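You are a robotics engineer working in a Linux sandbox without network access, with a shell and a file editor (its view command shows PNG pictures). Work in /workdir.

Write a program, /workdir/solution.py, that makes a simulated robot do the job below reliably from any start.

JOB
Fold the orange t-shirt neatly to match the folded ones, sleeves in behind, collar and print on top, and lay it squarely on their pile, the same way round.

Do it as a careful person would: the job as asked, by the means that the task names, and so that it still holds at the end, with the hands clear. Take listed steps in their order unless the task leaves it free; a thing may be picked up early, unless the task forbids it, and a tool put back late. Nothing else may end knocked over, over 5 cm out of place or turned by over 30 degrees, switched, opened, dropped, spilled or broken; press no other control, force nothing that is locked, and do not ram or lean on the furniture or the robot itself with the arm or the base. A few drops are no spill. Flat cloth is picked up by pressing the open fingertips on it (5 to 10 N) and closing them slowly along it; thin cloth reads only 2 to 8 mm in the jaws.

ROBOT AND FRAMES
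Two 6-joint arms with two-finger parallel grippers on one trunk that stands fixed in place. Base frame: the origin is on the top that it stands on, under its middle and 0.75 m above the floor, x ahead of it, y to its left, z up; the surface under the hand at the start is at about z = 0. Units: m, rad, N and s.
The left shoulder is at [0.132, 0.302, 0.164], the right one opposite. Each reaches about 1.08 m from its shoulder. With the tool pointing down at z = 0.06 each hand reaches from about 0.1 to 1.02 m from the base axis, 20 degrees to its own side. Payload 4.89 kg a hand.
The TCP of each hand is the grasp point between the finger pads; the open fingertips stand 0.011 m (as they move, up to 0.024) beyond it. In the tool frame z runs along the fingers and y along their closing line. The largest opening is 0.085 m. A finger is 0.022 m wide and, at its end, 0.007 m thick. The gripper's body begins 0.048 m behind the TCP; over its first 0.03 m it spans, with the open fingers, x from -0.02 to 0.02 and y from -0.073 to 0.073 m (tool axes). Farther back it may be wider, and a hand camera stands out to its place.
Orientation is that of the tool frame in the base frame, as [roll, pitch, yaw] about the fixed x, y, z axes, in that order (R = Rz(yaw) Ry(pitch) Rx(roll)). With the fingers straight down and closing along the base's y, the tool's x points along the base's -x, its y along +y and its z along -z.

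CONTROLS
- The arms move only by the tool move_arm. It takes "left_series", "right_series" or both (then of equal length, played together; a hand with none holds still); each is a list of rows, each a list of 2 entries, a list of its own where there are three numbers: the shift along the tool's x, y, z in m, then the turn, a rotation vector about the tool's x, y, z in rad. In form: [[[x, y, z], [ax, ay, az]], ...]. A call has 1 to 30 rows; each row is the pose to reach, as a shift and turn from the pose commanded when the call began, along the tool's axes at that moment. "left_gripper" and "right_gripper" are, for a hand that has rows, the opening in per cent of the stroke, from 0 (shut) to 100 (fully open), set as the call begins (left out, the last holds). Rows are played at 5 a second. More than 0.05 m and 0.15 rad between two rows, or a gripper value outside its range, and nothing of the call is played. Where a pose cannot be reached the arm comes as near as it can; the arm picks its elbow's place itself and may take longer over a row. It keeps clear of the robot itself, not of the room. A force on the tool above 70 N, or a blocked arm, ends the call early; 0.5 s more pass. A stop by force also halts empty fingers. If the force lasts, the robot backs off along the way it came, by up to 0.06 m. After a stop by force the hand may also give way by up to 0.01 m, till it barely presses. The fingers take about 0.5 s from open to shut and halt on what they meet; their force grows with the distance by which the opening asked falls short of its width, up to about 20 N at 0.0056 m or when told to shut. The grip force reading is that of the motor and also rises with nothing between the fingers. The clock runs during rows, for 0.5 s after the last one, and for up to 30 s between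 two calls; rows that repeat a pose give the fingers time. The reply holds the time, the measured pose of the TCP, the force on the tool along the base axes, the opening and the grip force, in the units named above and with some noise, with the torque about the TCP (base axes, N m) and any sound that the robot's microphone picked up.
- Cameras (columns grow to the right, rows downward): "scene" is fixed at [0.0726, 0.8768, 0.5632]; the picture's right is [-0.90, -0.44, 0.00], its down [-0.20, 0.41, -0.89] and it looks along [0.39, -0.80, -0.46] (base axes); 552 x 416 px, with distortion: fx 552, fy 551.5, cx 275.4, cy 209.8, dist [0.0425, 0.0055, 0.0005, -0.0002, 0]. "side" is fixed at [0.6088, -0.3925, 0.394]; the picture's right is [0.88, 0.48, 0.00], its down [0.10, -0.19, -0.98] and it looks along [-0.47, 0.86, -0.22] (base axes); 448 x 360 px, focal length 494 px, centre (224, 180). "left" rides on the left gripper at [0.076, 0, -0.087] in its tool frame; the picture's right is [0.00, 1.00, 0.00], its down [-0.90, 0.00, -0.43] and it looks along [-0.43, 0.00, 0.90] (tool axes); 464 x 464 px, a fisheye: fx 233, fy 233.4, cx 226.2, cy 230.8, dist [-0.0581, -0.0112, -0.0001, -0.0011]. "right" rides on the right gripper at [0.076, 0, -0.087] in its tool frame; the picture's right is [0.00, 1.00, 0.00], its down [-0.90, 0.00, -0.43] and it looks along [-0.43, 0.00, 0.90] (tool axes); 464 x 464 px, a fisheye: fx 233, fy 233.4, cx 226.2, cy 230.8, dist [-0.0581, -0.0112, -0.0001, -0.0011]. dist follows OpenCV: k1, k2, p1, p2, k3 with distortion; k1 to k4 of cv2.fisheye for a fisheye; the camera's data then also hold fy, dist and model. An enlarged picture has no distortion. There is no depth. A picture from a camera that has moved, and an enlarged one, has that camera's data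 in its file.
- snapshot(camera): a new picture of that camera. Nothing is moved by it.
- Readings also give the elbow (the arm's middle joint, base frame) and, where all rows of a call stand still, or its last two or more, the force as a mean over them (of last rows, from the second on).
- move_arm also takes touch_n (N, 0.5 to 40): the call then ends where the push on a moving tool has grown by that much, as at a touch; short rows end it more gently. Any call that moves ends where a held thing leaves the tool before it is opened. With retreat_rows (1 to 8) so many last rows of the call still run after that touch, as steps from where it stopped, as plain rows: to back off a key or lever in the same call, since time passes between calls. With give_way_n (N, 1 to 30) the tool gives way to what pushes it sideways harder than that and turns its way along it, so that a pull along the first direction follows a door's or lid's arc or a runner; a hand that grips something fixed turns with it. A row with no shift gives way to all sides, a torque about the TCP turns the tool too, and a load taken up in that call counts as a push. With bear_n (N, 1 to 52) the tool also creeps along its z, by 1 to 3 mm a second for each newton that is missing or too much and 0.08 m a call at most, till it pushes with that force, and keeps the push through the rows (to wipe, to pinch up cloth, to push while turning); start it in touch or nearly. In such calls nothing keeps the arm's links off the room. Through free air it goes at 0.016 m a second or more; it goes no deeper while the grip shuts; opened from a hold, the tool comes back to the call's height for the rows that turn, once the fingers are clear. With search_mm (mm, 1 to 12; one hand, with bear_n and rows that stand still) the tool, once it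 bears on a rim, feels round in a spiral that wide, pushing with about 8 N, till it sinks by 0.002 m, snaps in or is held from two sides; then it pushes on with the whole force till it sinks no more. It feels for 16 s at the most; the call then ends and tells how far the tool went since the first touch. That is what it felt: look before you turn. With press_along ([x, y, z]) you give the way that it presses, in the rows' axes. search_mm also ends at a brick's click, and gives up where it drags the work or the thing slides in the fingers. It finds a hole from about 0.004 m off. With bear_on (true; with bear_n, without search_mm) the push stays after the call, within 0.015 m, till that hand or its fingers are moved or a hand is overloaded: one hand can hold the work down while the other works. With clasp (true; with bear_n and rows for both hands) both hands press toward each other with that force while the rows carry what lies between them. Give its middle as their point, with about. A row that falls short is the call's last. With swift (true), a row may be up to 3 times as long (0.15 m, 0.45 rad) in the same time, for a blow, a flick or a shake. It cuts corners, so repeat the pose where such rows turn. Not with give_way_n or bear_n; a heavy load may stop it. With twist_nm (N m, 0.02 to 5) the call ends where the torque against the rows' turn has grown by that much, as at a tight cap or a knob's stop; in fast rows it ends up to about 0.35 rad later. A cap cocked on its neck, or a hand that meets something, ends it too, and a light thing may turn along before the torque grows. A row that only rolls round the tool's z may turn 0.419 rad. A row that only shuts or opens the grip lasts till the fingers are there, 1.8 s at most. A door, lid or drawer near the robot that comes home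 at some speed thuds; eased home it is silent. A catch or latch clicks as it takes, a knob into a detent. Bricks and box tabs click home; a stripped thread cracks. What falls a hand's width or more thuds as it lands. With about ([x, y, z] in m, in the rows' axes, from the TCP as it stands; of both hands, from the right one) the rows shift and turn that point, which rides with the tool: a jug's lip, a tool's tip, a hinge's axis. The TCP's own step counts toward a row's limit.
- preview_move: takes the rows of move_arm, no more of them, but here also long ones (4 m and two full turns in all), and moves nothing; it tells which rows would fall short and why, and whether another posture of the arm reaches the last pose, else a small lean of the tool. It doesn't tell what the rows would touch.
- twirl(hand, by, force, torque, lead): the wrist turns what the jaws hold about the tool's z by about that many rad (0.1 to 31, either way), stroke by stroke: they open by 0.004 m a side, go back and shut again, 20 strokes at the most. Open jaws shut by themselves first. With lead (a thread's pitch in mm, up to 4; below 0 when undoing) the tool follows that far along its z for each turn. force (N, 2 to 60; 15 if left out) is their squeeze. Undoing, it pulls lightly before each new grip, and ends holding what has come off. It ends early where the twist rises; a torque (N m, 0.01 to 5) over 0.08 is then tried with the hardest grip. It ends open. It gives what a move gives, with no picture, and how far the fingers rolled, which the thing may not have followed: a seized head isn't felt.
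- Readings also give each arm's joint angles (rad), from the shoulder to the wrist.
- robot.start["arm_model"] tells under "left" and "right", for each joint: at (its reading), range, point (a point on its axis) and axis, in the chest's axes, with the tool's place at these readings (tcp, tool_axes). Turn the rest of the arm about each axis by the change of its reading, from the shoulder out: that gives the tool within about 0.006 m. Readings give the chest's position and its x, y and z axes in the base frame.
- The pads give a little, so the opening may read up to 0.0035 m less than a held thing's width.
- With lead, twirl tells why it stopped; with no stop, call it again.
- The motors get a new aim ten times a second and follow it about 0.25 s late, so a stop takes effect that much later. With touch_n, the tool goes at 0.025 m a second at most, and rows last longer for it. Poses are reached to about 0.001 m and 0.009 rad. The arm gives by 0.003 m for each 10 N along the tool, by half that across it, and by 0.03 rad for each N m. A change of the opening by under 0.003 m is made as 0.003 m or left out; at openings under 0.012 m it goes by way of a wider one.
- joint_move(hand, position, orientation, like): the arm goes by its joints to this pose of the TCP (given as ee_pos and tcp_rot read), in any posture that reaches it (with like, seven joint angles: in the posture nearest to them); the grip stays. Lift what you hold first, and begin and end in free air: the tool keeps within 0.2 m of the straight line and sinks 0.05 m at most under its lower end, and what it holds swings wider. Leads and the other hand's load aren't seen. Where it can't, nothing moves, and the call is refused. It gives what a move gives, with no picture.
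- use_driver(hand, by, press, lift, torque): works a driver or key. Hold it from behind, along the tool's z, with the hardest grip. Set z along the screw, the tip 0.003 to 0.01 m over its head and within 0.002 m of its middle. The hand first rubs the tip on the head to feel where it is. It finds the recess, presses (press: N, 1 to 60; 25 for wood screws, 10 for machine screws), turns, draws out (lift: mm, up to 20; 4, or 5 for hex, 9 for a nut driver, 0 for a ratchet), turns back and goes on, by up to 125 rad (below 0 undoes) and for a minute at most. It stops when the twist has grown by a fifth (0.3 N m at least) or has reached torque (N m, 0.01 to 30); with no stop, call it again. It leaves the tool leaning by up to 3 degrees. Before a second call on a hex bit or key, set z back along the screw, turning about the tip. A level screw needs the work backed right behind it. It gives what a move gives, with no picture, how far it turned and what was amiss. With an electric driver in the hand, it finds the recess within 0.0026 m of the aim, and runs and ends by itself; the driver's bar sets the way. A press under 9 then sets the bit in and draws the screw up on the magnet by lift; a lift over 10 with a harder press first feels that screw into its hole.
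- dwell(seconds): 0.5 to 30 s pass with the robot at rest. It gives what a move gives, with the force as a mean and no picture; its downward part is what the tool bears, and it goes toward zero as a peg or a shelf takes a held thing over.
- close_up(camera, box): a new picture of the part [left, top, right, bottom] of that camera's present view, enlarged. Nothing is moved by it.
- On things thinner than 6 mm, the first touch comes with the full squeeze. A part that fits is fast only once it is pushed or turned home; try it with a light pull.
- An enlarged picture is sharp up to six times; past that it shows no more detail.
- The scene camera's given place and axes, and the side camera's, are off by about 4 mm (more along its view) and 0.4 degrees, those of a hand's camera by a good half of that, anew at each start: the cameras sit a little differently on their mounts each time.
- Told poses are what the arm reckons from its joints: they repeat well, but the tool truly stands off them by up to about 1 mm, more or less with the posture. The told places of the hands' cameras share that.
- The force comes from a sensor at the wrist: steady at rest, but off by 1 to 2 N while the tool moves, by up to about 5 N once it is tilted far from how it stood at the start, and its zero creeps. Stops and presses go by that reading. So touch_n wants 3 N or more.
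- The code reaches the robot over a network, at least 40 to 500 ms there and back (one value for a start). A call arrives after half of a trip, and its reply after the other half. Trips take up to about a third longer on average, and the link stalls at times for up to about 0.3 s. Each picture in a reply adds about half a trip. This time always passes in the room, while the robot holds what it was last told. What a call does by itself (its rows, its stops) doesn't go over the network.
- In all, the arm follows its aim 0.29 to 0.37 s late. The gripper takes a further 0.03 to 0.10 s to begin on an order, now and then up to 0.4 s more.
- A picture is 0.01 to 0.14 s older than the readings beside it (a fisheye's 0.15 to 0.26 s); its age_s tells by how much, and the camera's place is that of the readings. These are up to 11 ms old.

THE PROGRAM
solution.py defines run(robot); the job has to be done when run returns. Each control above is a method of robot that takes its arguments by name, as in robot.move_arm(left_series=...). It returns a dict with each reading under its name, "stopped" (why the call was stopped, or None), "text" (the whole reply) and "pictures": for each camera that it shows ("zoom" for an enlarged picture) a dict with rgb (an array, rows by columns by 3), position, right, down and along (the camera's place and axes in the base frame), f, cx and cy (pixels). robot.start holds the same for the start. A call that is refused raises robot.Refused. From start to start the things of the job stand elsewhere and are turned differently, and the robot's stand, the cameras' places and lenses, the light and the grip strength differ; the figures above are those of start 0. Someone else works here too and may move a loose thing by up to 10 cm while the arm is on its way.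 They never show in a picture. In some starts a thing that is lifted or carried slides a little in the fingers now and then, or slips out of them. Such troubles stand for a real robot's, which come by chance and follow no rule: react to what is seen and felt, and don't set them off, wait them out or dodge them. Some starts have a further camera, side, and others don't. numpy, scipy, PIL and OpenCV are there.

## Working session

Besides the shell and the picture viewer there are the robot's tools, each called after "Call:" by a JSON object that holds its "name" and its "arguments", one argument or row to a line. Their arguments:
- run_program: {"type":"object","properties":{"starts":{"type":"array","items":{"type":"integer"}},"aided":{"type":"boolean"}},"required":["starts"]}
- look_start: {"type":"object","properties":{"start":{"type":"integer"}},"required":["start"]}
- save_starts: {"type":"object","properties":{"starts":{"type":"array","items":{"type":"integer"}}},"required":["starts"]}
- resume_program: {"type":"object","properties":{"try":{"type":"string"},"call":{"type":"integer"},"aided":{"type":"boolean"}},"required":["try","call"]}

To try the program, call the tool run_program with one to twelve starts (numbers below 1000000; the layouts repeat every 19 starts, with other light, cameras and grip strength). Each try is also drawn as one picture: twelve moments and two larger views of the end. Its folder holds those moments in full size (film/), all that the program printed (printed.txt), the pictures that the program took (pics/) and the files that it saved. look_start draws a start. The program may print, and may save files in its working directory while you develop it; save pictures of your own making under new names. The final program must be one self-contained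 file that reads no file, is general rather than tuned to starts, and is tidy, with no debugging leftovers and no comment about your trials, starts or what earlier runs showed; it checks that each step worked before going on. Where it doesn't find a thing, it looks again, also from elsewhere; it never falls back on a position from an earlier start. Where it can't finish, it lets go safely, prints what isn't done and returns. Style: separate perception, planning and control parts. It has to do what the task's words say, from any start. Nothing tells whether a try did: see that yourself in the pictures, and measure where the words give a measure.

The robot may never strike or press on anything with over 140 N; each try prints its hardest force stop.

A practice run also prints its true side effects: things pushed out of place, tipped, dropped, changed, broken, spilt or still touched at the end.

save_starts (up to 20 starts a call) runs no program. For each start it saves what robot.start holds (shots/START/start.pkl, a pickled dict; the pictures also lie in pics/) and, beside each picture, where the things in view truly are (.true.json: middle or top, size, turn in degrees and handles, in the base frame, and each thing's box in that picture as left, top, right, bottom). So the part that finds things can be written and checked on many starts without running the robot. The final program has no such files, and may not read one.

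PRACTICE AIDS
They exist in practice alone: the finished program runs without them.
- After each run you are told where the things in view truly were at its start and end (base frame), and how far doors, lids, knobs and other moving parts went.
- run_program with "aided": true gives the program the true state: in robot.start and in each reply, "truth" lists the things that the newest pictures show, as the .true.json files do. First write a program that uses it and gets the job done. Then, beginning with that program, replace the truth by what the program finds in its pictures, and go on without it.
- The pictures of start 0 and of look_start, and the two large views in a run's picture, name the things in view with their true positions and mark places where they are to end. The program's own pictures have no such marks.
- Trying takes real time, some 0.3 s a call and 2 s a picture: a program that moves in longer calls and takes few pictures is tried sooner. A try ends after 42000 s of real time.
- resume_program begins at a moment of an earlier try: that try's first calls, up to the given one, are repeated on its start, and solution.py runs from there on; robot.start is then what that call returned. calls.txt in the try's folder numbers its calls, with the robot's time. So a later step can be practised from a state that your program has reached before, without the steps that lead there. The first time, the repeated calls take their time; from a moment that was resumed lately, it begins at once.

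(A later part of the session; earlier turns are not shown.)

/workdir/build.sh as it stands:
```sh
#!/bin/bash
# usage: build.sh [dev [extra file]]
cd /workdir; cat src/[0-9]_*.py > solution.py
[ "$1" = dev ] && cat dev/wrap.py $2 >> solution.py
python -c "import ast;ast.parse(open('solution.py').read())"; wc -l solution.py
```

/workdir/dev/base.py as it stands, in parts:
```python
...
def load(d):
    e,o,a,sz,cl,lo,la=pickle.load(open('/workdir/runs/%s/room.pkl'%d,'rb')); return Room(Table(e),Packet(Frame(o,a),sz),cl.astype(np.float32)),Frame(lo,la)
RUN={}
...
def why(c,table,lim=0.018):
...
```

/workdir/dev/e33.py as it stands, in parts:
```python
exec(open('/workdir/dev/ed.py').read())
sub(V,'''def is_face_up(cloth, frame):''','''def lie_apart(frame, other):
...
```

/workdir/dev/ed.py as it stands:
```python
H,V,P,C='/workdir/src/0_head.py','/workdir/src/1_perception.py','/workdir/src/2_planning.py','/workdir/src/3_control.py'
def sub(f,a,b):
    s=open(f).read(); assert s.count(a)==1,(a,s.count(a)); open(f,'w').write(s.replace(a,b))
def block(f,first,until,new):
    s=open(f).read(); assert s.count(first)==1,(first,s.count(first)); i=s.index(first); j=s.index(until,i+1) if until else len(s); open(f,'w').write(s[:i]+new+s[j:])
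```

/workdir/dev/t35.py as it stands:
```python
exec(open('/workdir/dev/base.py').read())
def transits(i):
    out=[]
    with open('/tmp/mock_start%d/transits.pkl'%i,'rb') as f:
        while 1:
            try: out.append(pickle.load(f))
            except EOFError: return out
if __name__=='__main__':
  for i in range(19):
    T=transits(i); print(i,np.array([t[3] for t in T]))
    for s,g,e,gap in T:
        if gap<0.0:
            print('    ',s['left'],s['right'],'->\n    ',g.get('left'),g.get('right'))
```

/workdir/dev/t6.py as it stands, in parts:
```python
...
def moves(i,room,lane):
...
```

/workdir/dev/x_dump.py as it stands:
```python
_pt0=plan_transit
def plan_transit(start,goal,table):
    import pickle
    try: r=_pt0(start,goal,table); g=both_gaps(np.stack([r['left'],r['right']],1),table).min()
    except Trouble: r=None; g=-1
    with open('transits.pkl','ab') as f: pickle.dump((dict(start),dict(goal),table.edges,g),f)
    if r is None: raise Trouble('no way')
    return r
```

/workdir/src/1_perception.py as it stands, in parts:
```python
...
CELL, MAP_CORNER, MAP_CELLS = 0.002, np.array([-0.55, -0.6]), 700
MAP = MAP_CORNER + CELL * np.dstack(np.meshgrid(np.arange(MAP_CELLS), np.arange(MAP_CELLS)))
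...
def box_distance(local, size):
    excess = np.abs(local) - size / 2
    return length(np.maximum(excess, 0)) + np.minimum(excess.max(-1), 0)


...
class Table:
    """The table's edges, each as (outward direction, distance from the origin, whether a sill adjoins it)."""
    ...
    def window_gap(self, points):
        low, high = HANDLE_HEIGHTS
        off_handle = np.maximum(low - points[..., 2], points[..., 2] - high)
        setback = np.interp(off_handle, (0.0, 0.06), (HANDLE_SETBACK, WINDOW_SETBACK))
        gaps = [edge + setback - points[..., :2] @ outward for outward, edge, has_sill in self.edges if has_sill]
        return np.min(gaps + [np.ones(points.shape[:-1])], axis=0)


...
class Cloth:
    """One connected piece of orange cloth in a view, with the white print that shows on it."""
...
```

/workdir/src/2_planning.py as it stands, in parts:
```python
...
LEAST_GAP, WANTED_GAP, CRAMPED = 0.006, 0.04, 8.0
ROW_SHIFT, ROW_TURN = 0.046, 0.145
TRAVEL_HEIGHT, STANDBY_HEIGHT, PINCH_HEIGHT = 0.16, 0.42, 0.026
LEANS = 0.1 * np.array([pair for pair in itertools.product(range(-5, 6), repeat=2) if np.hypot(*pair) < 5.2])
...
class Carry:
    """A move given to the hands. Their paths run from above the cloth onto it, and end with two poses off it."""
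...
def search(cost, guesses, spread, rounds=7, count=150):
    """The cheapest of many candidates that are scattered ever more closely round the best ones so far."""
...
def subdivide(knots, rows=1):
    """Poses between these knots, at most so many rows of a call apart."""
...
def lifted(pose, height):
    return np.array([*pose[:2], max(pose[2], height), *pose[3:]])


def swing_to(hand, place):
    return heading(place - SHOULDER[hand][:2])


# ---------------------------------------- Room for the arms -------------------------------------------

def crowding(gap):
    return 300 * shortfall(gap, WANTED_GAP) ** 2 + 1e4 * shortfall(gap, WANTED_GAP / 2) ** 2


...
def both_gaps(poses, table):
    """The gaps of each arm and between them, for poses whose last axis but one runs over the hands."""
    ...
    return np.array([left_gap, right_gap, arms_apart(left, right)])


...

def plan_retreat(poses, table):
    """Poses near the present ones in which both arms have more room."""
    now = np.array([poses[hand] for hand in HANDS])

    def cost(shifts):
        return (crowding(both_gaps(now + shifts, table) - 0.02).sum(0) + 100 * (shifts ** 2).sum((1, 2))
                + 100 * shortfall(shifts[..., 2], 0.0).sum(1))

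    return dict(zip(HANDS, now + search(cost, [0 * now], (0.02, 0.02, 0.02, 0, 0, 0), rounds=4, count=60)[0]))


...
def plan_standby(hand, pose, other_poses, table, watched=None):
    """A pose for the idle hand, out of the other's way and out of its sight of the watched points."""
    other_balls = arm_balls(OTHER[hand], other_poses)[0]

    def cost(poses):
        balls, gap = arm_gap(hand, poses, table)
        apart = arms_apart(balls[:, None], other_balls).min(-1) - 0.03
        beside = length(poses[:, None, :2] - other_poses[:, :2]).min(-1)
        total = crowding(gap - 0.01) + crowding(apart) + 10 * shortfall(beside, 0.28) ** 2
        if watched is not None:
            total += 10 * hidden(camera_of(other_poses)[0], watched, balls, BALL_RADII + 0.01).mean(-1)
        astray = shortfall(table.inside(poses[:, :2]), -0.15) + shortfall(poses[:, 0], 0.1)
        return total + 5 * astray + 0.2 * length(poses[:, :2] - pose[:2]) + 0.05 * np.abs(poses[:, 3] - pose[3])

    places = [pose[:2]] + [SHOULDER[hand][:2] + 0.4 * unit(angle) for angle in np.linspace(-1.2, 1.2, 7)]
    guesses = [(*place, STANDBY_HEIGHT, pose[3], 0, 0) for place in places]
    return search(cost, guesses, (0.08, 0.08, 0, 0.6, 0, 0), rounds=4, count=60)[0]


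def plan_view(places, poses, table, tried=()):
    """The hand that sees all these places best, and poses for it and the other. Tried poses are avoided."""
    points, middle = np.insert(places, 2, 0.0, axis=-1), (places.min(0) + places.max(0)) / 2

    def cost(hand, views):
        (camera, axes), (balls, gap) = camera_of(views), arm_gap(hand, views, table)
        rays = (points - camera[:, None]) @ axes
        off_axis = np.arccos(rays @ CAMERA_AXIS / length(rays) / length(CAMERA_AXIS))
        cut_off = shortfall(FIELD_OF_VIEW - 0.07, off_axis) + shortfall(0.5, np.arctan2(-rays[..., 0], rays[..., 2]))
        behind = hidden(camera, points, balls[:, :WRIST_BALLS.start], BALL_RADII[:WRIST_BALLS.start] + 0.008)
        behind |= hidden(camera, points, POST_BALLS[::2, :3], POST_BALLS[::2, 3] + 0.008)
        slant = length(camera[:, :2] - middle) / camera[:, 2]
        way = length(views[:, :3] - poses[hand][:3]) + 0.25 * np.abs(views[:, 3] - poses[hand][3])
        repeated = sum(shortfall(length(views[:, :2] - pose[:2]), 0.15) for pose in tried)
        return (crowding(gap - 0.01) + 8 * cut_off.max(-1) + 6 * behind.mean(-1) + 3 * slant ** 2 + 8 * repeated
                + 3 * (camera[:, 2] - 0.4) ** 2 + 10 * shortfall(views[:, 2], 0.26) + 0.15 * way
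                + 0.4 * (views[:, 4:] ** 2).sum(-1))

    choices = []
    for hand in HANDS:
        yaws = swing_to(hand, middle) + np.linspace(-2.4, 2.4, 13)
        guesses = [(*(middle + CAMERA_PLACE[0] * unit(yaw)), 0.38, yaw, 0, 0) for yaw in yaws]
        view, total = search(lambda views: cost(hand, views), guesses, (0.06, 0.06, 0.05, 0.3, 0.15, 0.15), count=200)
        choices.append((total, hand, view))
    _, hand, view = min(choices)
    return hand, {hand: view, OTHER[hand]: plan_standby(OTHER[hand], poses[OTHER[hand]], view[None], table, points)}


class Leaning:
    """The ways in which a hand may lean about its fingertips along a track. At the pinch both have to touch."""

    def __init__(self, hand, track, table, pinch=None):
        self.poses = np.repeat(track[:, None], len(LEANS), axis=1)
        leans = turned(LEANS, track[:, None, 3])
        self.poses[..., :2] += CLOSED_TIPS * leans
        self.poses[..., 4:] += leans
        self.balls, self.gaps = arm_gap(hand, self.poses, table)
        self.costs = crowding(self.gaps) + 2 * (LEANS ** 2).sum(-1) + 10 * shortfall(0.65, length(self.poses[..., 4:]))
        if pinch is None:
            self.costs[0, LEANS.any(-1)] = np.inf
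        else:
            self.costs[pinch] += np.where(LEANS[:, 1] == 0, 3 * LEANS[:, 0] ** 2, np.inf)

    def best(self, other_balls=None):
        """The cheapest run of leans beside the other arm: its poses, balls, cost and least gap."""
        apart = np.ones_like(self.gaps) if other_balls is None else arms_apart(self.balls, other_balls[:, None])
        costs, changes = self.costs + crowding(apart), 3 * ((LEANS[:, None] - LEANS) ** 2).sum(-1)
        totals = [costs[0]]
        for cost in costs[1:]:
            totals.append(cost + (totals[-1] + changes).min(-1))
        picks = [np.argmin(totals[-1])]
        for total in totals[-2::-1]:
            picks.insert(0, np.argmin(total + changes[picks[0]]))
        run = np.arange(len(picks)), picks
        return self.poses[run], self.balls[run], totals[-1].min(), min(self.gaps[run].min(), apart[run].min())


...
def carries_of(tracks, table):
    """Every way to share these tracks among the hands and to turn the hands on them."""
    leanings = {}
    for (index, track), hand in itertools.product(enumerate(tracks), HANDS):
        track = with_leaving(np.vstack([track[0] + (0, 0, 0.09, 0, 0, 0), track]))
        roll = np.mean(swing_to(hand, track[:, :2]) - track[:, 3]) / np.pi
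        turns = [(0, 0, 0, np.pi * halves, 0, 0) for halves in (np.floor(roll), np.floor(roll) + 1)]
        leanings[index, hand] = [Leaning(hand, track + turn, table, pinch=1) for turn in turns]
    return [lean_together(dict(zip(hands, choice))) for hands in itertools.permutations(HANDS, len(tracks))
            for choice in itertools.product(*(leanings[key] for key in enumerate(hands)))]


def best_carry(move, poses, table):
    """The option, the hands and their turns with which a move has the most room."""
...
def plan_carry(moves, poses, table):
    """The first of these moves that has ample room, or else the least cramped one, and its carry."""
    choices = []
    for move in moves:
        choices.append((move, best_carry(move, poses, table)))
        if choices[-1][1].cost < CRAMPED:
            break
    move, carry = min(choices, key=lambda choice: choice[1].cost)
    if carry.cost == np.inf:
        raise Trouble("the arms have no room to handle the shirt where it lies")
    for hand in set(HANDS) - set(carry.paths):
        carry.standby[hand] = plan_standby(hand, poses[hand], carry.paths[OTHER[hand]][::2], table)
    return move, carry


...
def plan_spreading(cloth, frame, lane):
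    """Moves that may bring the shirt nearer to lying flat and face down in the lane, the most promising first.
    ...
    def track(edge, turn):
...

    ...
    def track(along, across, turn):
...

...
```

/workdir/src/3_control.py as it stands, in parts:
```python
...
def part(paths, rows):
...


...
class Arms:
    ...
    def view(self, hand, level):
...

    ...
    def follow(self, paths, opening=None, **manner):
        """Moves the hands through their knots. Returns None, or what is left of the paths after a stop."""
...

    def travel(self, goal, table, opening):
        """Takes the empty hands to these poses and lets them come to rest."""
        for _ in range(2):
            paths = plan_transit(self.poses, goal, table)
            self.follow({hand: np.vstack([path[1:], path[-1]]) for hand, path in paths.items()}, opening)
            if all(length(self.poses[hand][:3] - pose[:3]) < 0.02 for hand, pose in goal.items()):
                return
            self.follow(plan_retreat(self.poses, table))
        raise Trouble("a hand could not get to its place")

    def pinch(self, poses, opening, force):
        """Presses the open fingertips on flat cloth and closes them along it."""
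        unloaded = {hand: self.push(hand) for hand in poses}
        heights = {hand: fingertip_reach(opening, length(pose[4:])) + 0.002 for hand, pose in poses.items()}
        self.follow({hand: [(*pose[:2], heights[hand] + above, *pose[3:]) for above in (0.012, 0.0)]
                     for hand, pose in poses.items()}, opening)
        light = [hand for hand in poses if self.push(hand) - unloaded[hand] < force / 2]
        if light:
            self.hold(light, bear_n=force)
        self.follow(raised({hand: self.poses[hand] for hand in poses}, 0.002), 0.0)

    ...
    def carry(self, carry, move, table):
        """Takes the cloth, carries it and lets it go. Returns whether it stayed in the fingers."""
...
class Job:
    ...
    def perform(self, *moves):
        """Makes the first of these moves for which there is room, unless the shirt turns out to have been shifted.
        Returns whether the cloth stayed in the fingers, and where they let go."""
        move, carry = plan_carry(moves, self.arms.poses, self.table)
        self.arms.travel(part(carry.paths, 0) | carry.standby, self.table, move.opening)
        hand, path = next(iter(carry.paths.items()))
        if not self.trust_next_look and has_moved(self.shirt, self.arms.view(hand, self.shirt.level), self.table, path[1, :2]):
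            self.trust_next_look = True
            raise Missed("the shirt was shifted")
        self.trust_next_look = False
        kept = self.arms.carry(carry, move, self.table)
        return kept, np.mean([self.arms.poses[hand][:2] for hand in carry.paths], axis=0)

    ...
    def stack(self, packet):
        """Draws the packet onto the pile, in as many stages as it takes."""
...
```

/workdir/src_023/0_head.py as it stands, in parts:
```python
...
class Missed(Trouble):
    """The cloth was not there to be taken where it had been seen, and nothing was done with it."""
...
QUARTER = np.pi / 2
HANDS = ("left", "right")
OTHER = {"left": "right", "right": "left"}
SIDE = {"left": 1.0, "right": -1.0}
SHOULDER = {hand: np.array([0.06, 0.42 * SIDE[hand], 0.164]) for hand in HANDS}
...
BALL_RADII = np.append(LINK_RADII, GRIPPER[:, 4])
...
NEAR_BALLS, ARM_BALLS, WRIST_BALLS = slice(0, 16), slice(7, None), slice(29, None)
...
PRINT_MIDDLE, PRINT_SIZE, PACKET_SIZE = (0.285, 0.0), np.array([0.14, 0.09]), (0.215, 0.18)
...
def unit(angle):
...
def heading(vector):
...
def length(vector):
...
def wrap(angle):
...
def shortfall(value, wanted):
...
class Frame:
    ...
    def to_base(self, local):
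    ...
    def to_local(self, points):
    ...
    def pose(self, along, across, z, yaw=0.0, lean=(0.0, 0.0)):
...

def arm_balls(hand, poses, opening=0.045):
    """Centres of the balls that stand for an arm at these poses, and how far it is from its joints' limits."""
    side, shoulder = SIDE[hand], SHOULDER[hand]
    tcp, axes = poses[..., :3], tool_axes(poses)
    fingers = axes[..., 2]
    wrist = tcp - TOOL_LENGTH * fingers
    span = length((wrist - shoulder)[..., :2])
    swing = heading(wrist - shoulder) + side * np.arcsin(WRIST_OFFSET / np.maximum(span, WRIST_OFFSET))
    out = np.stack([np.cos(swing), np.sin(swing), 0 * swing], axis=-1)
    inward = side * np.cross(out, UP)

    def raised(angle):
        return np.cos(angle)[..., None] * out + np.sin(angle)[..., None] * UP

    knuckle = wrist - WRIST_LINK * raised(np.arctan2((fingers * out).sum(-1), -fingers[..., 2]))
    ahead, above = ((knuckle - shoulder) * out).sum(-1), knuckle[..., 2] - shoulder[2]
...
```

View /workdir/viz/a.png

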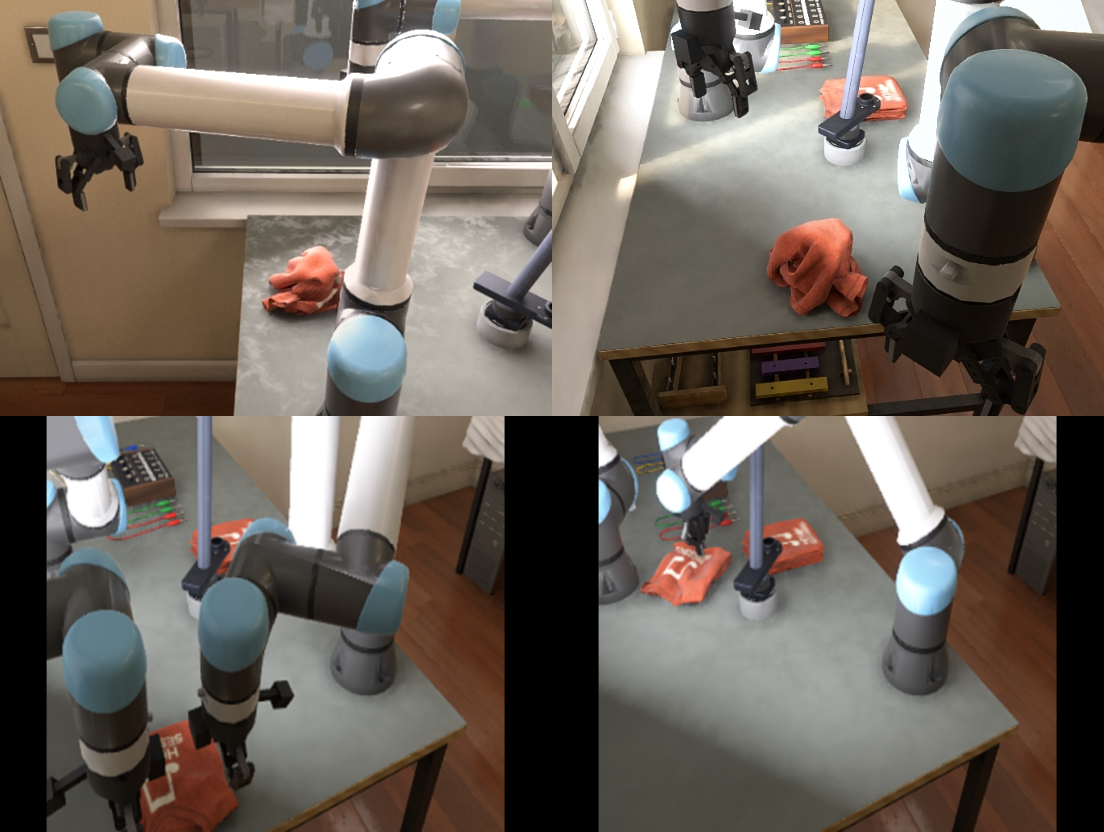

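```bash
cd /workdir; export OMP_NUM_THREADS=1 OPENBLAS_NUM_THREADS=1
cat > dev/e36.py <<'EOF'
exec(open('/workdir/dev/ed.py').read())
sub(H,'''def arm_balls(hand, poses, opening=0.045):''','''def swing_to(hand, places):
    """The direction from a shoulder to these places. An arm gets behind itself by way of the robot's middle."""
    middle = -SIDE[hand] * QUARTER / 2
    return middle + wrap(heading(places[..., :2] - SHOULDER[hand][:2]) - middle)


def arm_balls(hand, poses, opening=0.045):''')
sub(H,"swing = heading(wrist - shoulder) + side","swing = swing_to(hand, wrist) + side")
sub(P,'''def swing_to(hand, place):
    return heading(place - SHOULDER[hand][:2])


''','')
block(P,'def plan_transit(','def plan_retreat(','''def waypoints(hand, first, last):
    """Pairs of poses between two others: on the straight line or round the shoulder, setting out early or late."""
    shares = np.array([(1 / 3, 2 / 3), (0, 0), (0, 0.5), (0.5, 1), (1, 1)])
    straight, ends = first + shares[..., None] * (last - first), np.array([first[:2], last[:2]])
    swings, reaches = (np.interp(shares, (0, 1), values) for values in (swing_to(hand, ends), length(ends - SHOULDER[hand][:2])))
    return [*straight, *np.dstack([SHOULDER[hand][:2] + reaches[..., None] * unit(swings), straight[..., 2:]])]


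def plan_transit(start, goal, table):
    """Paths for both empty hands that stay above the cloth and clear of everything, or None."""
    start, goal = (np.array([poses[hand] for hand in HANDS]) for poses in (start, {**start, **goal}))
    first, last = (np.array([lifted(pose, TRAVEL_HEIGHT) for pose in poses]) for poses in (start, goal))

    def cost(between):
        knots = np.insert(between, [0, 2], [first, last], axis=1)
        poses = np.concatenate([np.linspace(knots[:, i], knots[:, i + 1], 8, axis=1)[:, 1:] for i in range(3)], axis=1)
        steps = np.diff(knots, axis=1)
        way = (length(steps[..., :3]) + 0.25 * length(steps[..., 3:])).sum((1, 2))
        awkward = 100 * shortfall(between[..., 2], TRAVEL_HEIGHT) + 10 * shortfall(0.6, length(between[..., 4:]))
        return crowding(both_gaps(poses, table)).sum((0, 2)) + 0.5 * way + awkward.sum((1, 2))

    guesses = [np.stack(pair, axis=1) for pair in itertools.product(*map(waypoints, HANDS, first, last))]
    wanted, between = min(both_gaps(np.array([start, goal]), table).min(), WANTED_GAP) - 0.012, []
    for spread in (0.0, 0.5, 1.0, 1.5):
        if spread:
            between = search(cost, guesses, spread * np.array([0.08, 0.08, 0.08, 0.3, 0.15, 0.15]), count=60)[0]
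            guesses = [between]
        knots = [start, first, *between, last, goal]
        rows = subdivide([start] + [b for a, b in zip(knots, knots[1:]) if b is goal or np.abs(b - a).max() > 0])
        if both_gaps(rows, table).min() > wanted:
            break
    paths = dict(zip(HANDS, rows.swapaxes(0, 1)))
    for hand, path in paths.items():
        off_window = (table.window_gap(arm_balls(hand, path)[0]) - BALL_RADII)[:, ARM_BALLS].min(-1)
        if off_window.min() < min(off_window[0] - 0.005, 0.0):
            return None
    return paths


''')
sub(P,'''out of its sight of the watched points."""''','''out of its sight of the watched points, and its cost."""''')
block(P,"    places = [pose[:2]] + [SHOULDER","def plan_view(",'''    swings = swing_to(hand, pose) * np.ones(1), SIDE[hand] * np.linspace(-3.6, 1.2, 13)
    guesses = [(*pose[:2], STANDBY_HEIGHT, pose[3], 0, 0)] + [
        (*(SHOULDER[hand][:2] + reach * unit(swing)), STANDBY_HEIGHT, pose[3] + follow * (swing - swing_to(hand, pose)), 0, 0)
        for swing in SIDE[hand] * np.linspace(-3.6, 1.2, 13) for reach in (0.3, 0.45) for follow in (0, 1)]
    return search(cost, guesses, (0.08, 0.08, 0, 0.6, 0, 0), rounds=4, count=60)


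'''.replace("    swings = swing_to(hand, pose) * np.ones(1), SIDE[hand] * np.linspace(-3.6, 1.2, 13)\n",""))
block(P,"        choices.append((total, hand, view))","class Leaning",'''        standby, more = plan_standby(OTHER[hand], poses[OTHER[hand]], view[None], table, points)
        choices.append((total + more, hand, {hand: view, OTHER[hand]: standby}))
    return min(choices)[1:]


''')
sub(P,"carry.paths[OTHER[hand]][::2], table)","carry.paths[OTHER[hand]], table)[0]")
sub(P,"swing_to(hand, track[:, :2])","swing_to(hand, track)")
block(C,"    def travel(self","    def pinch(",'''    def travel(self, goal, table, opening):
        """Takes the empty hands to these poses and lets them come to rest. Returns whether they got there."""
        for attempt in range(3):
            if attempt:
                self.follow(plan_retreat(self.poses, table))
            paths = plan_transit(self.poses, goal, table) or {hand: [pose] for hand, pose in self.poses.items()}
            self.follow({hand: [*path[1:], path[-1]] for hand, path in paths.items()}, opening)
            if all(length(self.poses[hand][:3] - pose[:3]) < 0.02 for hand, pose in goal.items()):
                return True
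        return False

''')
sub(C,'''        self.arms.travel(part(carry.paths, 0) | carry.standby, self.table, move.opening)
''','''        if not self.arms.travel(part(carry.paths, 0) | carry.standby, self.table, move.opening):
            raise Missed("a hand could not get to its place")
''')
EOF
python dev/e36.py; sed -i 's/    try: r=_pt0(start,goal,table); g=/    try: r=_pt0(start,goal,table); g=-1 if r is None else /; /if r is None: raise/d' dev/x_dump.py
./build.sh dev dev/x_dump.py; rm -f /tmp/mock_start*/transits.pkl
cat > dev/mockall.sh <<'EOF'
cd /workdir; export OMP_NUM_THREADS=1 OPENBLAS_NUM_THREADS=1; rm -f /tmp/mock_start*/transits.pkl
(for i in 0 2 4 6 8 10 12 14 16 18; do python dev/mock.py $i | tr '\n' ' '; echo L$i; done > /tmp/a0.txt & for i in 1 3 5 7 9 11 13 15 17; do python dev/mock.py $i | tr '\n' ' '; echo L$i; done > /tmp/a1.txt; wait); cat /tmp/a0.txt /tmp/a1.txt | tr '\n' ';'; echo
EOF
bash dev/mockall.sh; python dev/t35.py
```

```text
1479 solution.py
33 s real, t=137 L0;34 s real, t=147 L2;Not done: the folded shirt could not be brought onto the pile. 56 s real, t=171 L4;36 s real, t=157 L6;38 s real, t=160 L8;34 s real, t=142 L10;39 s real, t=133 L12;32 s real, t=146 L14;27 s real, t=135 L16;31 s real, t=154 L18;35 s real, t=145 L1;Not done: the folded shirt could not be brought onto the pile. 53 s real, t=171 L3;34 s real, t=138 L5;53 s real, t=150 L7;34 s real, t=149 L9;37 s real, t=155 L11;32 s real, t=138 L13;Not done: the folded shirt could not be brought onto the pile. 51 s real, t=204 L15;46 s real, t=149 L17;
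0 [0.119 0.119 0.059 0.168 0.046 0.086 0.119 0.082 0.082 0.049 0.049 0.08  0.023 0.067 0.117 0.047 0.04 ]
1 [0.127 0.042 0.032 0.119 0.027 0.03  0.036 0.041 0.029 0.145 0.08  0.065 0.038 0.038 0.043 0.049 0.034]
2 [0.127 0.046 0.035 0.121 0.027 0.035 0.036 0.043 0.029 0.143 0.075 0.064 0.036 0.039 0.042 0.043 0.023]
3 [ 0.127  0.028  0.037  0.097  0.033  0.044  0.022  0.032  0.021  0.138  0.039  0.043  0.052  0.043  0.03   0.048  0.033 -1.    -1.    -1.     0.048 -1.    -1.    -1.
  0.048 -1.    -1.    -1.     0.048 -1.    -1.    -1.     0.048]
     [ 0.207 -0.065  0.42  -1.586  0.     0.   ] [-0.053 -0.155  0.349  1.916  0.123  0.159] ->
     [ 0.207 -0.065  0.42  -1.586  0.     0.   ] [-0.131 -0.239  0.116  1.555 -0.097  0.202]
     [ 0.206 -0.066  0.422 -1.586  0.     0.   ] [-0.05  -0.153  0.349  1.916  0.123  0.159] ->
     [ 0.207 -0.065  0.42  -1.586  0.     0.   ] [-0.131 -0.239  0.116  1.555 -0.097  0.202]
     [ 0.206 -0.061  0.423 -1.586  0.     0.   ] [-0.043 -0.15   0.352  1.916  0.123  0.159] ->
     [ 0.207 -0.065  0.42  -1.586  0.     0.   ] [-0.131 -0.239  0.116  1.555 -0.097  0.202]
     [ 0.206 -0.061  0.42  -1.586  0.     0.   ] [-0.042 -0.147  0.365  1.957  0.109  0.096] ->
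     [ 0.206 -0.061  0.42  -1.586  0.     0.   ] [-0.131 -0.239  0.116  1.555 -0.097  0.202]
     [ 0.204 -0.061  0.422 -1.586  0.     0.   ] [-0.038 -0.144  0.365  1.957  0.109  0.096] ->
     [ 0.206 -0.061  0.42  -1.586  0.     0.   ] [-0.131 -0.239  0.116  1.555 -0.097  0.202]
     [ 0.205 -0.057  0.426 -1.586  0.     0.   ] [-0.035 -0.143  0.369  1.957  0.109  0.096] ->
     [ 0.206 -0.061  0.42  -1.586  0.     0.   ] [-0.131 -0.239  0.116  1.555 -0.097  0.202]
     [ 0.205 -0.057  0.42  -1.586  0.     0.   ] [-0.042 -0.147  0.365  1.957  0.109  0.096] ->
     [ 0.205 -0.057  0.42  -1.586  0.     0.   ] [-0.131 -0.239  0.116  1.555 -0.097  0.202]
     [ 0.203 -0.057  0.422 -1.586  0.     0.   ] [-0.038 -0.144  0.365  1.957  0.109  0.096] ->
     [ 0.205 -0.057  0.42  -1.586  0.     0.   ] [-0.131 -0.239  0.116  1.555 -0.097  0.202]
     [ 0.201 -0.061  0.424 -1.586  0.     0.   ] [-0.038 -0.14   0.371  1.957  0.109  0.096] ->
     [ 0.205 -0.057  0.42  -1.586  0.     0.   ] [-0.131 -0.239  0.116  1.555 -0.097  0.202]
     [ 0.206 -0.049  0.42  -1.587  0.     0.   ] [-0.042 -0.147  0.365  1.957  0.109  0.096] ->
     [ 0.206 -0.049  0.42  -1.587  0.     0.   ] [-0.131 -0.239  0.116  1.555 -0.097  0.202]
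     [ 0.204 -0.049  0.422 -1.587  0.     0.   ] [-0.038 -0.144  0.365  1.957  0.109  0.096] ->
     [ 0.206 -0.049  0.42  -1.587  0.     0.   ] [-0.131 -0.239  0.116  1.555 -0.097  0.202]
     [ 0.202 -0.053  0.424 -1.587  0.     0.   ] [-0.038 -0.14   0.371  1.957  0.109  0.096] ->
     [ 0.206 -0.049  0.42  -1.587  0.     0.   ] [-0.131 -0.239  0.116  1.555 -0.097  0.202]
4 [ 0.127  0.033  0.035  0.097  0.034  0.031  0.023  0.031  0.022  0.107  0.036  0.045  0.041  0.04  -0.016  0.039  0.027 -1.    -1.    -1.     0.047 -1.    -1.    -1.
  0.049 -1.    -1.    -1.     0.049 -1.    -1.    -1.     0.049]
     [ 0.598  0.357  0.42  -0.799  0.     0.   ] [ 0.398  0.17   0.295  2.354 -0.022  0.   ] ->
     [ 0.598  0.357  0.42  -0.799  0.     0.   ] [-0.269 -0.09   0.324  4.294  0.054 -0.083]
     [ 0.129  0.041  0.42  -1.653  0.     0.   ] [-0.042 -0.16   0.336  1.577  0.17   0.08 ] ->
     [ 0.129  0.041  0.42  -1.653  0.     0.   ] [-0.152 -0.229  0.116  1.475 -0.09   0.109]
     [ 0.128  0.04   0.422 -1.653  0.     0.   ] [-0.039 -0.157  0.337  1.577  0.17   0.08 ] ->
     [ 0.129  0.041  0.42  -1.653  0.     0.   ] [-0.152 -0.229  0.116  1.475 -0.09   0.109]
     [ 0.126  0.04   0.425 -1.653  0.     0.   ] [-0.035 -0.154  0.337  1.577  0.17   0.08 ] ->
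     [ 0.129  0.041  0.42  -1.653  0.     0.   ] [-0.152 -0.229  0.116  1.475 -0.09   0.109]
     [ 0.124  0.05   0.42  -1.658  0.     0.   ] [-0.038 -0.161  0.338  1.489  0.138  0.094] ->
     [ 0.124  0.05   0.42  -1.658  0.     0.   ] [-0.152 -0.229  0.116  1.475 -0.09   0.109]
     [ 0.123  0.05   0.422 -1.658  0.     0.   ] [-0.034 -0.158  0.338  1.489  0.138  0.094] ->
     [ 0.124  0.05   0.42  -1.658  0.     0.   ] [-0.152 -0.229  0.116  1.475 -0.09   0.109]
     [ 0.121  0.049  0.425 -1.658  0.     0.   ] [-0.03  -0.156  0.339  1.489  0.138  0.094] ->
     [ 0.124  0.05   0.42  -1.658  0.     0.   ] [-0.152 -0.229  0.116  1.475 -0.09   0.109]
     [ 0.125  0.063  0.42  -1.637  0.     0.   ] [-0.032 -0.157  0.347  1.476  0.122  0.083] ->
     [ 0.125  0.063  0.42  -1.637  0.     0.   ] [-0.152 -0.229  0.116  1.476 -0.09   0.109]
     [ 0.123  0.063  0.422 -1.637  0.     0.   ] [-0.029 -0.154  0.347  1.476  0.122  0.083] ->
     [ 0.125  0.063  0.42  -1.637  0.     0.   ] [-0.152 -0.229  0.116  1.476 -0.09   0.109]
     [ 0.123  0.063  0.422 -1.637  0.     0.   ] [-0.029 -0.154  0.347  1.476  0.122  0.083] ->
     [ 0.125  0.063  0.42  -1.637  0.     0.   ] [-0.152 -0.229  0.116  1.476 -0.09   0.109]
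     [ 0.123  0.063  0.42  -1.637  0.     0.   ] [-0.028 -0.157  0.36   1.456  0.103  0.067] ->
     [ 0.123  0.063  0.42  -1.637  0.     0.   ] [-0.152 -0.229  0.116  1.475 -0.09   0.109]
     [ 0.121  0.063  0.422 -1.637  0.     0.   ] [-0.024 -0.154  0.361  1.456  0.103  0.067] ->
     [ 0.123  0.063  0.42  -1.637  0.     0.   ] [-0.152 -0.229  0.116  1.475 -0.09   0.109]
     [ 0.12   0.062  0.425 -1.637  0.     0.   ] [-0.021 -0.152  0.361  1.456  0.103  0.067] ->
     [ 0.123  0.063  0.42  -1.637  0.     0.   ] [-0.152 -0.229  0.116  1.475 -0.09   0.109]
5 [0.127 0.129 0.071 0.117 0.046 0.079 0.118 0.087 0.08  0.058 0.045 0.109 0.035 0.051 0.131 0.045 0.037]
6 [0.127 0.042 0.03  0.12  0.03  0.031 0.036 0.043 0.03  0.133 0.077 0.067 0.039 0.038 0.038 0.042 0.032 0.019 0.033]
7 [0.127 0.036 0.032 0.084 0.028 0.033 0.037 0.038 0.018 0.124 0.124 0.013 0.054 0.025 0.054 0.029 0.029 0.038]
8 [0.127 0.035 0.035 0.118 0.032 0.044 0.033 0.04  0.029 0.118 0.081 0.065 0.042 0.04  0.037 0.049 0.033 0.045 0.049 0.014 0.02 ]
9 [0.127 0.034 0.039 0.12  0.028 0.03  0.035 0.041 0.029 0.135 0.076 0.065 0.044 0.039 0.048 0.044 0.018]
10 [0.127 0.04  0.037 0.12  0.034 0.033 0.036 0.04  0.029 0.139 0.08  0.068 0.042 0.04  0.039 0.045 0.016]
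11 [0.127 0.037 0.037 0.122 0.038 0.034 0.036 0.039 0.03  0.121 0.085 0.068 0.038 0.034 0.038 0.047 0.035 0.026 0.033]
12 [0.127 0.133 0.184 0.089 0.039 0.082 0.053 0.034 0.046 0.088 0.088 0.106 0.02  0.043 0.106 0.096 0.061]
13 [0.122 0.122 0.044 0.138 0.046 0.079 0.12  0.087 0.086 0.05  0.041 0.106 0.034 0.049 0.123 0.044 0.038]
14 [0.127 0.044 0.039 0.118 0.035 0.042 0.036 0.039 0.03  0.087 0.077 0.064 0.036 0.038 0.04  0.039 0.022]
15 [ 0.127  0.035  0.033  0.095  0.033  0.044  0.023  0.032  0.02   0.105  0.036  0.043  0.052  0.028  0.029  0.05   0.034  0.045  0.04  -1.    -1.    -1.     0.04   0.032
  0.043 -1.    -1.    -1.     0.041  0.044  0.049 -1.    -1.    -1.     0.047  0.041  0.04  -1.    -1.    -1.     0.044  0.036  0.032]
     [ 0.206 -0.049  0.42  -1.436  0.     0.   ] [-0.149 -0.089  0.418  1.85  -0.099 -0.035] ->
     [ 0.206 -0.049  0.42  -1.436  0.     0.   ] [-0.147 -0.274  0.116  1.705 -0.139  0.284]
     [ 0.194 -0.052  0.427 -1.436  0.     0.   ] [-0.16  -0.101  0.42   1.85  -0.099 -0.035] ->
     [ 0.206 -0.049  0.42  -1.436  0.     0.   ] [-0.147 -0.274  0.116  1.705 -0.139  0.284]
     [ 0.194 -0.052  0.427 -1.436  0.     0.   ] [-0.16  -0.101  0.42   1.85  -0.099 -0.035] ->
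     [ 0.206 -0.049  0.42  -1.436  0.     0.   ] [-0.147 -0.274  0.116  1.705 -0.139  0.284]
     [ 0.194 -0.052  0.42  -1.436  0.     0.   ] [-0.191 -0.071  0.443  3.062 -0.102 -0.085] ->
     [ 0.194 -0.052  0.42  -1.436  0.     0.   ] [-0.147 -0.274  0.116  1.705 -0.139  0.284]
     [ 0.191 -0.054  0.428 -1.436  0.     0.   ] [-0.2   -0.079  0.445  3.062 -0.102 -0.085] ->
     [ 0.194 -0.052  0.42  -1.436  0.     0.   ] [-0.147 -0.274  0.116  1.705 -0.139  0.284]
     [ 0.194 -0.054  0.432 -1.436  0.     0.   ] [-0.204 -0.086  0.449  3.062 -0.102 -0.085] ->
     [ 0.194 -0.052  0.42  -1.436  0.     0.   ] [-0.147 -0.274  0.116  1.705 -0.139  0.284]
     [ 0.194 -0.054  0.42  -1.436  0.     0.   ] [-0.219 -0.103  0.486  2.772 -0.084 -0.063] ->
     [ 0.194 -0.054  0.42  -1.436  0.     0.   ] [-0.147 -0.274  0.116  1.705 -0.139  0.284]
     [ 0.194 -0.054  0.42  -1.436  0.     0.   ] [-0.219 -0.103  0.486  2.772 -0.084 -0.063] ->
     [ 0.194 -0.054  0.42  -1.436  0.     0.   ] [-0.147 -0.274  0.116  1.705 -0.139  0.284]
     [ 0.194 -0.054  0.42  -1.436  0.     0.   ] [-0.219 -0.103  0.486  2.772 -0.084 -0.063] ->
     [ 0.194 -0.054  0.42  -1.436  0.     0.   ] [-0.147 -0.274  0.116  1.705 -0.139  0.284]
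     [ 0.28  -0.015  0.42  -1.45   0.     0.   ] [-0.254 -0.216  0.466  2.37   0.078  0.214] ->
     [ 0.28  -0.015  0.42  -1.45   0.     0.   ] [-0.148 -0.274  0.116  1.704 -0.139  0.284]
     [ 0.28  -0.015  0.42  -1.45   0.     0.   ] [-0.254 -0.216  0.466  2.37   0.078  0.214] ->
     [ 0.28  -0.015  0.42  -1.45   0.     0.   ] [-0.148 -0.274  0.116  1.704 -0.139  0.284]
     [ 0.28  -0.015  0.42  -1.45   0.     0.   ] [-0.254 -0.216  0.466  2.37   0.078  0.214] ->
     [ 0.28  -0.015  0.42  -1.45   0.     0.   ] [-0.148 -0.274  0.116  1.704 -0.139  0.284]
16 [0.127 0.128 0.052 0.156 0.09  0.082 0.116 0.076 0.075 0.138 0.033 0.14  0.053 0.045 0.087 0.065 0.065]
17 [0.127 0.033 0.034 0.082 0.032 0.038 0.036 0.037 0.019 0.122 0.122 0.015 0.052 0.019 0.042 0.03  0.032 0.038]
18 [0.127 0.052 0.038 0.119 0.038 0.032 0.034 0.04  0.029 0.092 0.08  0.067 0.044 0.038 0.037 0.043 0.03 ]
```

```bash
cd /workdir; export OMP_NUM_THREADS=1 OPENBLAS_NUM_THREADS=1
cat > dev/e37.py <<'EOF'
exec(open('/workdir/dev/ed.py').read())
sub(P,"TRAVEL_HEIGHT, STANDBY_HEIGHT, PINCH_HEIGHT = 0.16, 0.42, 0.026","PINCH_HEIGHT, TRAVEL_HEIGHT, CLEAR_HEIGHT, STANDBY_HEIGHT = 0.026, 0.115, 0.18, 0.42")
sub(P,'''    first, last = (np.array([lifted(pose, TRAVEL_HEIGHT) for pose in poses]) for poses in (start, goal))
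''','''    first = np.array([lifted(pose, TRAVEL_HEIGHT) for pose in start])
''')
sub(P,"np.insert(between, [0, 2], [first, last], axis=1)","np.insert(between, [0, 2], [first, goal], axis=1)")
sub(P,"map(waypoints, HANDS, first, last)","map(waypoints, HANDS, first, goal)")
sub(P,'''        knots = [start, first, *between, last, goal]
        rows = subdivide([start] + [b for a, b in zip(knots, knots[1:]) if b is goal or np.abs(b - a).max() > 0])
''','''        rows = subdivide([start, first, *between, goal])
''')
s=open(C).read().replace("TRAVEL_HEIGHT","CLEAR_HEIGHT"); open(C,'w').write(s)
EOF
python dev/e37.py; sed -i 's/        if gap<0.0:/        if gap<0.0 and len(sys.argv)>1:/' dev/t35.py
./build.sh dev dev/x_dump.py; bash dev/mockall.sh; python dev/t35.py | sed 's/0\.0*//g'
```

```text
1478 solution.py
29 s real, t=136 L0;31 s real, t=147 L2;35 s real, t=161 L4;32 s real, t=156 L6;34 s real, t=160 L8;31 s real, t=142 L10;34 s real, t=132 L12;33 s real, t=145 L14;28 s real, t=134 L16;31 s real, t=154 L18;32 s real, t=144 L1;38 s real, t=166 L3;29 s real, t=137 L5;49 s real, t=149 L7;30 s real, t=148 L9;33 s real, t=155 L11;30 s real, t=139 L13;37 s real, t=169 L15;47 s real, t=149 L17;
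0 [119 119 59 168 46 86 119 82 82 49 49 8  23 67 117 47 4 ]
1 [127 42 32 119 27 3  36 41 29 145 8  65 38 4  43 4  34]
2 [127 46 35 121 27 35 36 43 29 143 75 64 36 39 42 41 23]
3 [127 28 37 97 33 44 22 32 21 136 39 43 52 43 3  48 33 21 32]
4 [ 127  33  35  97  34  31  23  31  22  107  36  45  41  4  -16  39  26  23  35]
5 [127 129 71 117 46 79 118 87 89 58 45 109 35 51 131 44 37]
6 [127 42 35 12  3  31 36 43 3  133 77 67 39 38 38 42 36 38 33]
7 [127 36 32 84 28 33 37 38 18 124 124 13 54 25 54 29 31 41]
8 [127 35 35 118 32 44 33 4  29 118 81 65 42 4  37 49 33 45 49 31 2 ]
9 [127 34 39 12  28 3  35 41 29 135 76 65 44 39 48 4  18]
10 [127 4  37 12  34 33 36 4  29 139 8  68 42 4  39 49 16]
11 [127 37 37 122 38 34 36 39 3  121 85 68 38 34 38 47 38 38 33]
12 [127 133 184 89 39 82 73 41 46 88 88 106 2  43 106 96 61]
13 [122 122 44 138 46 79 12  88 9  5  41 106 34 49 123 44 38]
14 [127 44 39 118 35 42 36 39 3  87 77 64 36 38 4  44 22]
15 [127 35 26 95 33 44 23 32 2  105 36 43 52 28 29 5  34 45 4  11 24]
16 [127 128 52 156 9  82 116 76 75 138 33 14  53 45 87 65 65]
17 [127 33 34 82 31 38 36 37 19 122 122 15 52 19 42 3  33 38]
18 [127 52 38 119 38 32 34 4  29 92 8  67 44 38 37 44 3 ]
```

```bash
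cd /workdir; export OMP_NUM_THREADS=1 OPENBLAS_NUM_THREADS=1
cat > dev/t38.py <<'EOF'
exec(open('/workdir/dev/t35.py').read().split("if __name__")[0])
for i,k in ((4,14),(15,19)):
    s,g,e,gap=transits(i)[k]; T=Table(e); print(s,g,gap)
    t=time.process_time(); p=plan_transit(s,g,T); print(time.process_time()-t)
    print(why(Carry(p,{},0,0),T)); print(p['right'][::3])
EOF
python dev/t38.py
```

```text
{'left': array([ 0.598,  0.357,  0.42 , -0.799,  0.   ,  0.   ]), 'right': array([ 0.398,  0.17 ,  0.295,  2.354, -0.022,  0.   ])} {'right': array([-0.269, -0.09 ,  0.324,  4.294,  0.054, -0.083]), 'left': array([ 0.598,  0.357,  0.42 , -0.799,  0.   ,  0.   ])} -0.015883885980373172
1.079415325
['r post -0.016 k12/26 b43']
[[ 0.398  0.17   0.295  2.354 -0.022  0.   ]
 [ 0.316  0.129  0.3    2.55  -0.035 -0.024]
 [ 0.195  0.067  0.307  2.845 -0.056 -0.059]
 [ 0.073  0.006  0.314  3.139 -0.077 -0.095]
 [-0.049 -0.056  0.322  3.434 -0.097 -0.13 ]
 [-0.171 -0.118  0.329  3.728 -0.118 -0.166]
 [-0.293 -0.18   0.336  4.022 -0.139 -0.202]
 [-0.296 -0.173  0.329  4.109 -0.031 -0.051]
 [-0.279 -0.117  0.325  4.242  0.038 -0.056]]
{'left': array([ 0.206, -0.049,  0.42 , -1.436,  0.   ,  0.   ]), 'right': array([-0.149, -0.089,  0.418,  1.85 , -0.099, -0.035])} {'right': array([-0.147, -0.274,  0.116,  1.705, -0.139,  0.284]), 'left': array([ 0.206, -0.049,  0.42 , -1.436,  0.   ,  0.   ])} 0.010985353919636953
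0.0032771510000000337
['r win 0.011 k7/10 b19']
[[-0.149 -0.089  0.418  1.85  -0.099 -0.035]
 [-0.149 -0.135  0.343  1.814 -0.109  0.044]
 [-0.148 -0.205  0.229  1.759 -0.124  0.164]
 [-0.147 -0.274  0.116  1.705 -0.139  0.284]]
```

```bash
cd /workdir; export OMP_NUM_THREADS=1 OPENBLAS_NUM_THREADS=1
cat > dev/e39.py <<'EOF'
exec(open('/workdir/dev/ed.py').read())
sub(P,"knots[:, i + 1], 8, axis=1)","knots[:, i + 1], 15, axis=1)")
sub(P,"            guesses = [between]\n","            guesses = [between, *guesses[::7]]\n")
EOF
python dev/e39.py
cat > dev/t39.py <<'EOF'
exec(open('/workdir/dev/t35.py').read().split("if __name__")[0])
rng=np.random.default_rng(int(sys.argv[1])); bad=0; n=0; tt=[]
for i in range(19):
    TT=transits(i); T=Table(TT[0][2]); ends=[{**s,**g} for s,g,e,gap in TT]+[s for s,g,e,gap in TT]
    pairs=[(s,g) for s,g,e,gap in TT] if sys.argv[1]=='0' else [(ends[a],ends[b]) for a,b in rng.integers(len(ends),size=(8,2))]
    for k,(s,g) in enumerate(pairs):
        t=time.process_time(); p=plan_transit(s,g,T); tt.append(time.process_time()-t); n+=1
        gap=-1 if p is None else both_gaps(np.stack([p['left'],p['right']],1),T).min()
        if gap<0.004: bad+=1; print(i,k,round(gap,3),p and why(Carry(p,{},0,0),T,0.004))
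print(n,bad,np.mean(tt),np.max(tt))
EOF
python dev/t39.py 0 > /tmp/a0.txt & python dev/t39.py 1 > /tmp/a1.txt; wait; cat /tmp/a0.txt /tmp/a1.txt
```

```text
341 0 0.20184478146627552 1.6477035250000007
152 0 0.20878925013815786 1.4577937590000003
```

```bash
cd /workdir; python - <<'EOF'
import cv2,numpy as np,glob
im=cv2.imread('runs/023_start247/film.png'); print(im.shape)
h,w=im.shape[:2]
out=[]
for r in ('023_start247','023_start283'):
    im=cv2.imread('runs/%s/film.png'%r); out.append(im[int(h*0.6):])
cv2.imwrite('viz/a.png',np.vstack(out))
EOF
tail -5 runs/023_start247/log.txt | cut -c1-600; cat runs/023_start247/printed.txt
```

```text
(1000, 1280, 3)
FOUND v10 #85 c=[0.117, -0.226] area=0.037 span=0.255 unseen=0.00 white=1280
TRUTH c [0.108, -0.226, 0.058] own [[0.178, -0.181, 0.064], [0.188, -0.29, 0.052], [0.108, -0.277, 0.05], [0.124, -0.211, 0.067]] neck [0.198, -0.257, 0.059] open 0.24 top 0.082
PILE {'centre': [0.115, -0.224, 0.031]}
PILE {'centre': [0.121, -0.223, 0.01]}
PACKET ([0.117, -0.225], -21.7, [0.208, 0.177])
3090 s real, t=219
```

View /workdir/viz/a.png

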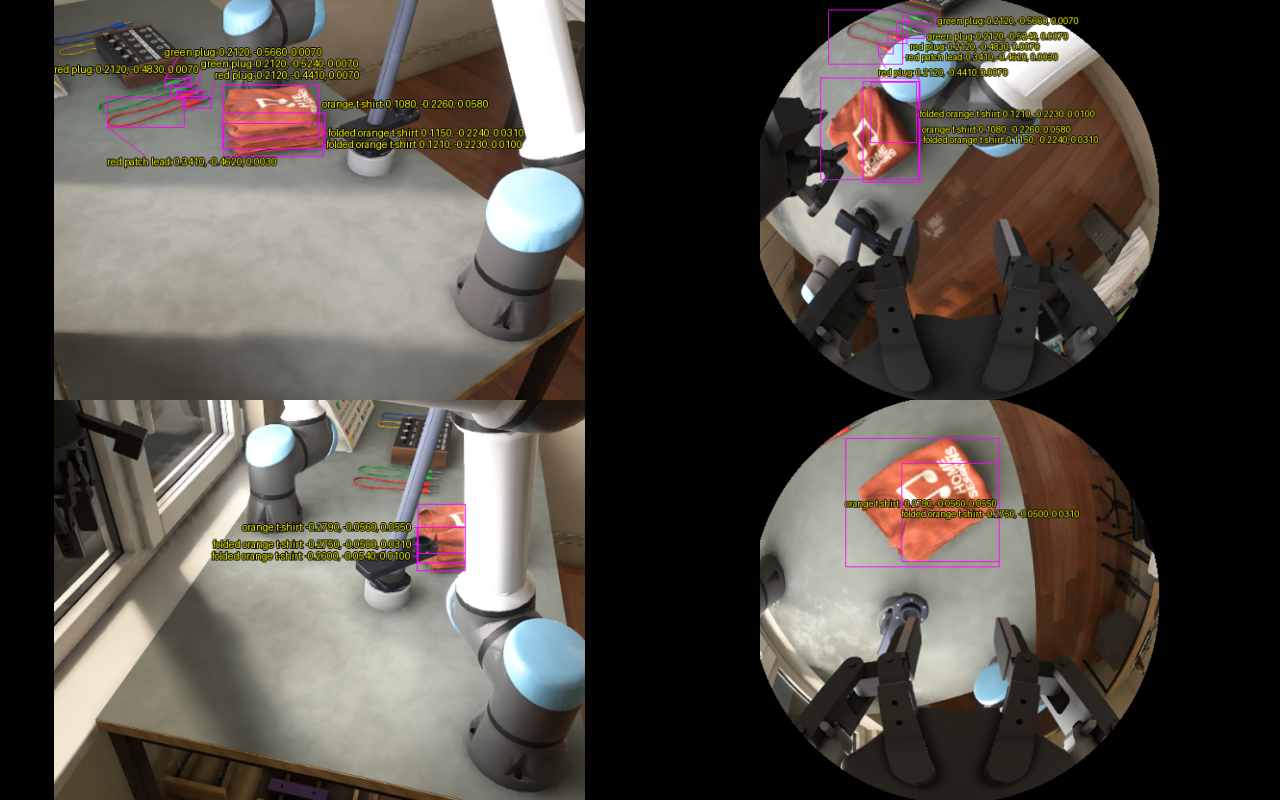

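```bash
cd /workdir; export OMP_NUM_THREADS=1 OPENBLAS_NUM_THREADS=1
cat > dev/t40.py <<'EOF'
exec(open('/workdir/dev/base.py').read())
class FV: seen=np.ones((700,700),bool); level=0.004
def fake(F,up=True):
    P=[(0,0.155),(0.255,0.16),(0.27,0.17),(0.3,0.21),(0.36,0.2),(0.403,0.125),(0.435,0.055)]; P=P+[(a,-b) for a,b in P[::-1]]
    m=cv2.fillPoly(np.zeros((700,700),np.uint8),[np.round((F.to_base(np.array(P))-MAP_CORNER)/CELL).astype(np.int32)],1)
    c=cv2.findContours(m,cv2.RETR_EXTERNAL,cv2.CHAIN_APPROX_NONE)[0][0]
    return Cloth(c,(box_distance(F.to_local(MAP)-PRINT_MIDDLE,PRINT_SIZE)<0)&up,FV)
if __name__=='__main__':
  for i in (0,1,3,7,8,12,13):
    room,lane=load(RUN[i]); c=fake(lane); moves=plan_spreading(c,lane,lane); out=[]
    for m in moves:
        k=best_carry(m,poses,room.table); out.append('%.1f/%.3f'%(k.cost,k.gap))
    print(i,out,[why(best_carry(m,poses,room.table),room.table,0.012) for m in moves[:2]])
EOF
python dev/t40.py
```

```text
0 ['0.1/0.035', '0.5/0.022', '0.6/0.033', '0.6/0.033', '0.7/0.033', '0.1/0.118'] [[], []]
1 ['0.7/0.021', '1.2/0.020', '2.5/0.023', '3.6/0.021', '3.6/0.020', '0.1/0.088'] [[], []]
3 ['2.2/0.016', '1.5/0.020', '4.3/0.023', '5.6/0.019', '6.5/0.019', '0.1/0.045'] [[], []]
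7 ['4.6/0.007', '7.2/0.010', '4.5/0.016', '5.8/0.016', '5.4/0.016', '0.1/0.055'] [['r post 0.007 k17/21 b45'], ['r post 0.010 k2/21 b45']]
8 ['0.6/0.023', '1.0/0.017', '2.7/0.021', '3.7/0.024', '3.6/0.019', '0.1/0.086'] [[], []]
12 ['0.2/0.023', '0.1/0.037', '1.5/0.025', '2.6/0.020', '4.1/0.022', '0.0/0.046'] [[], []]
13 ['0.1/0.031', '0.4/0.029', '0.7/0.025', '0.7/0.025', '0.7/0.025', '0.1/0.106'] [[], []]
```

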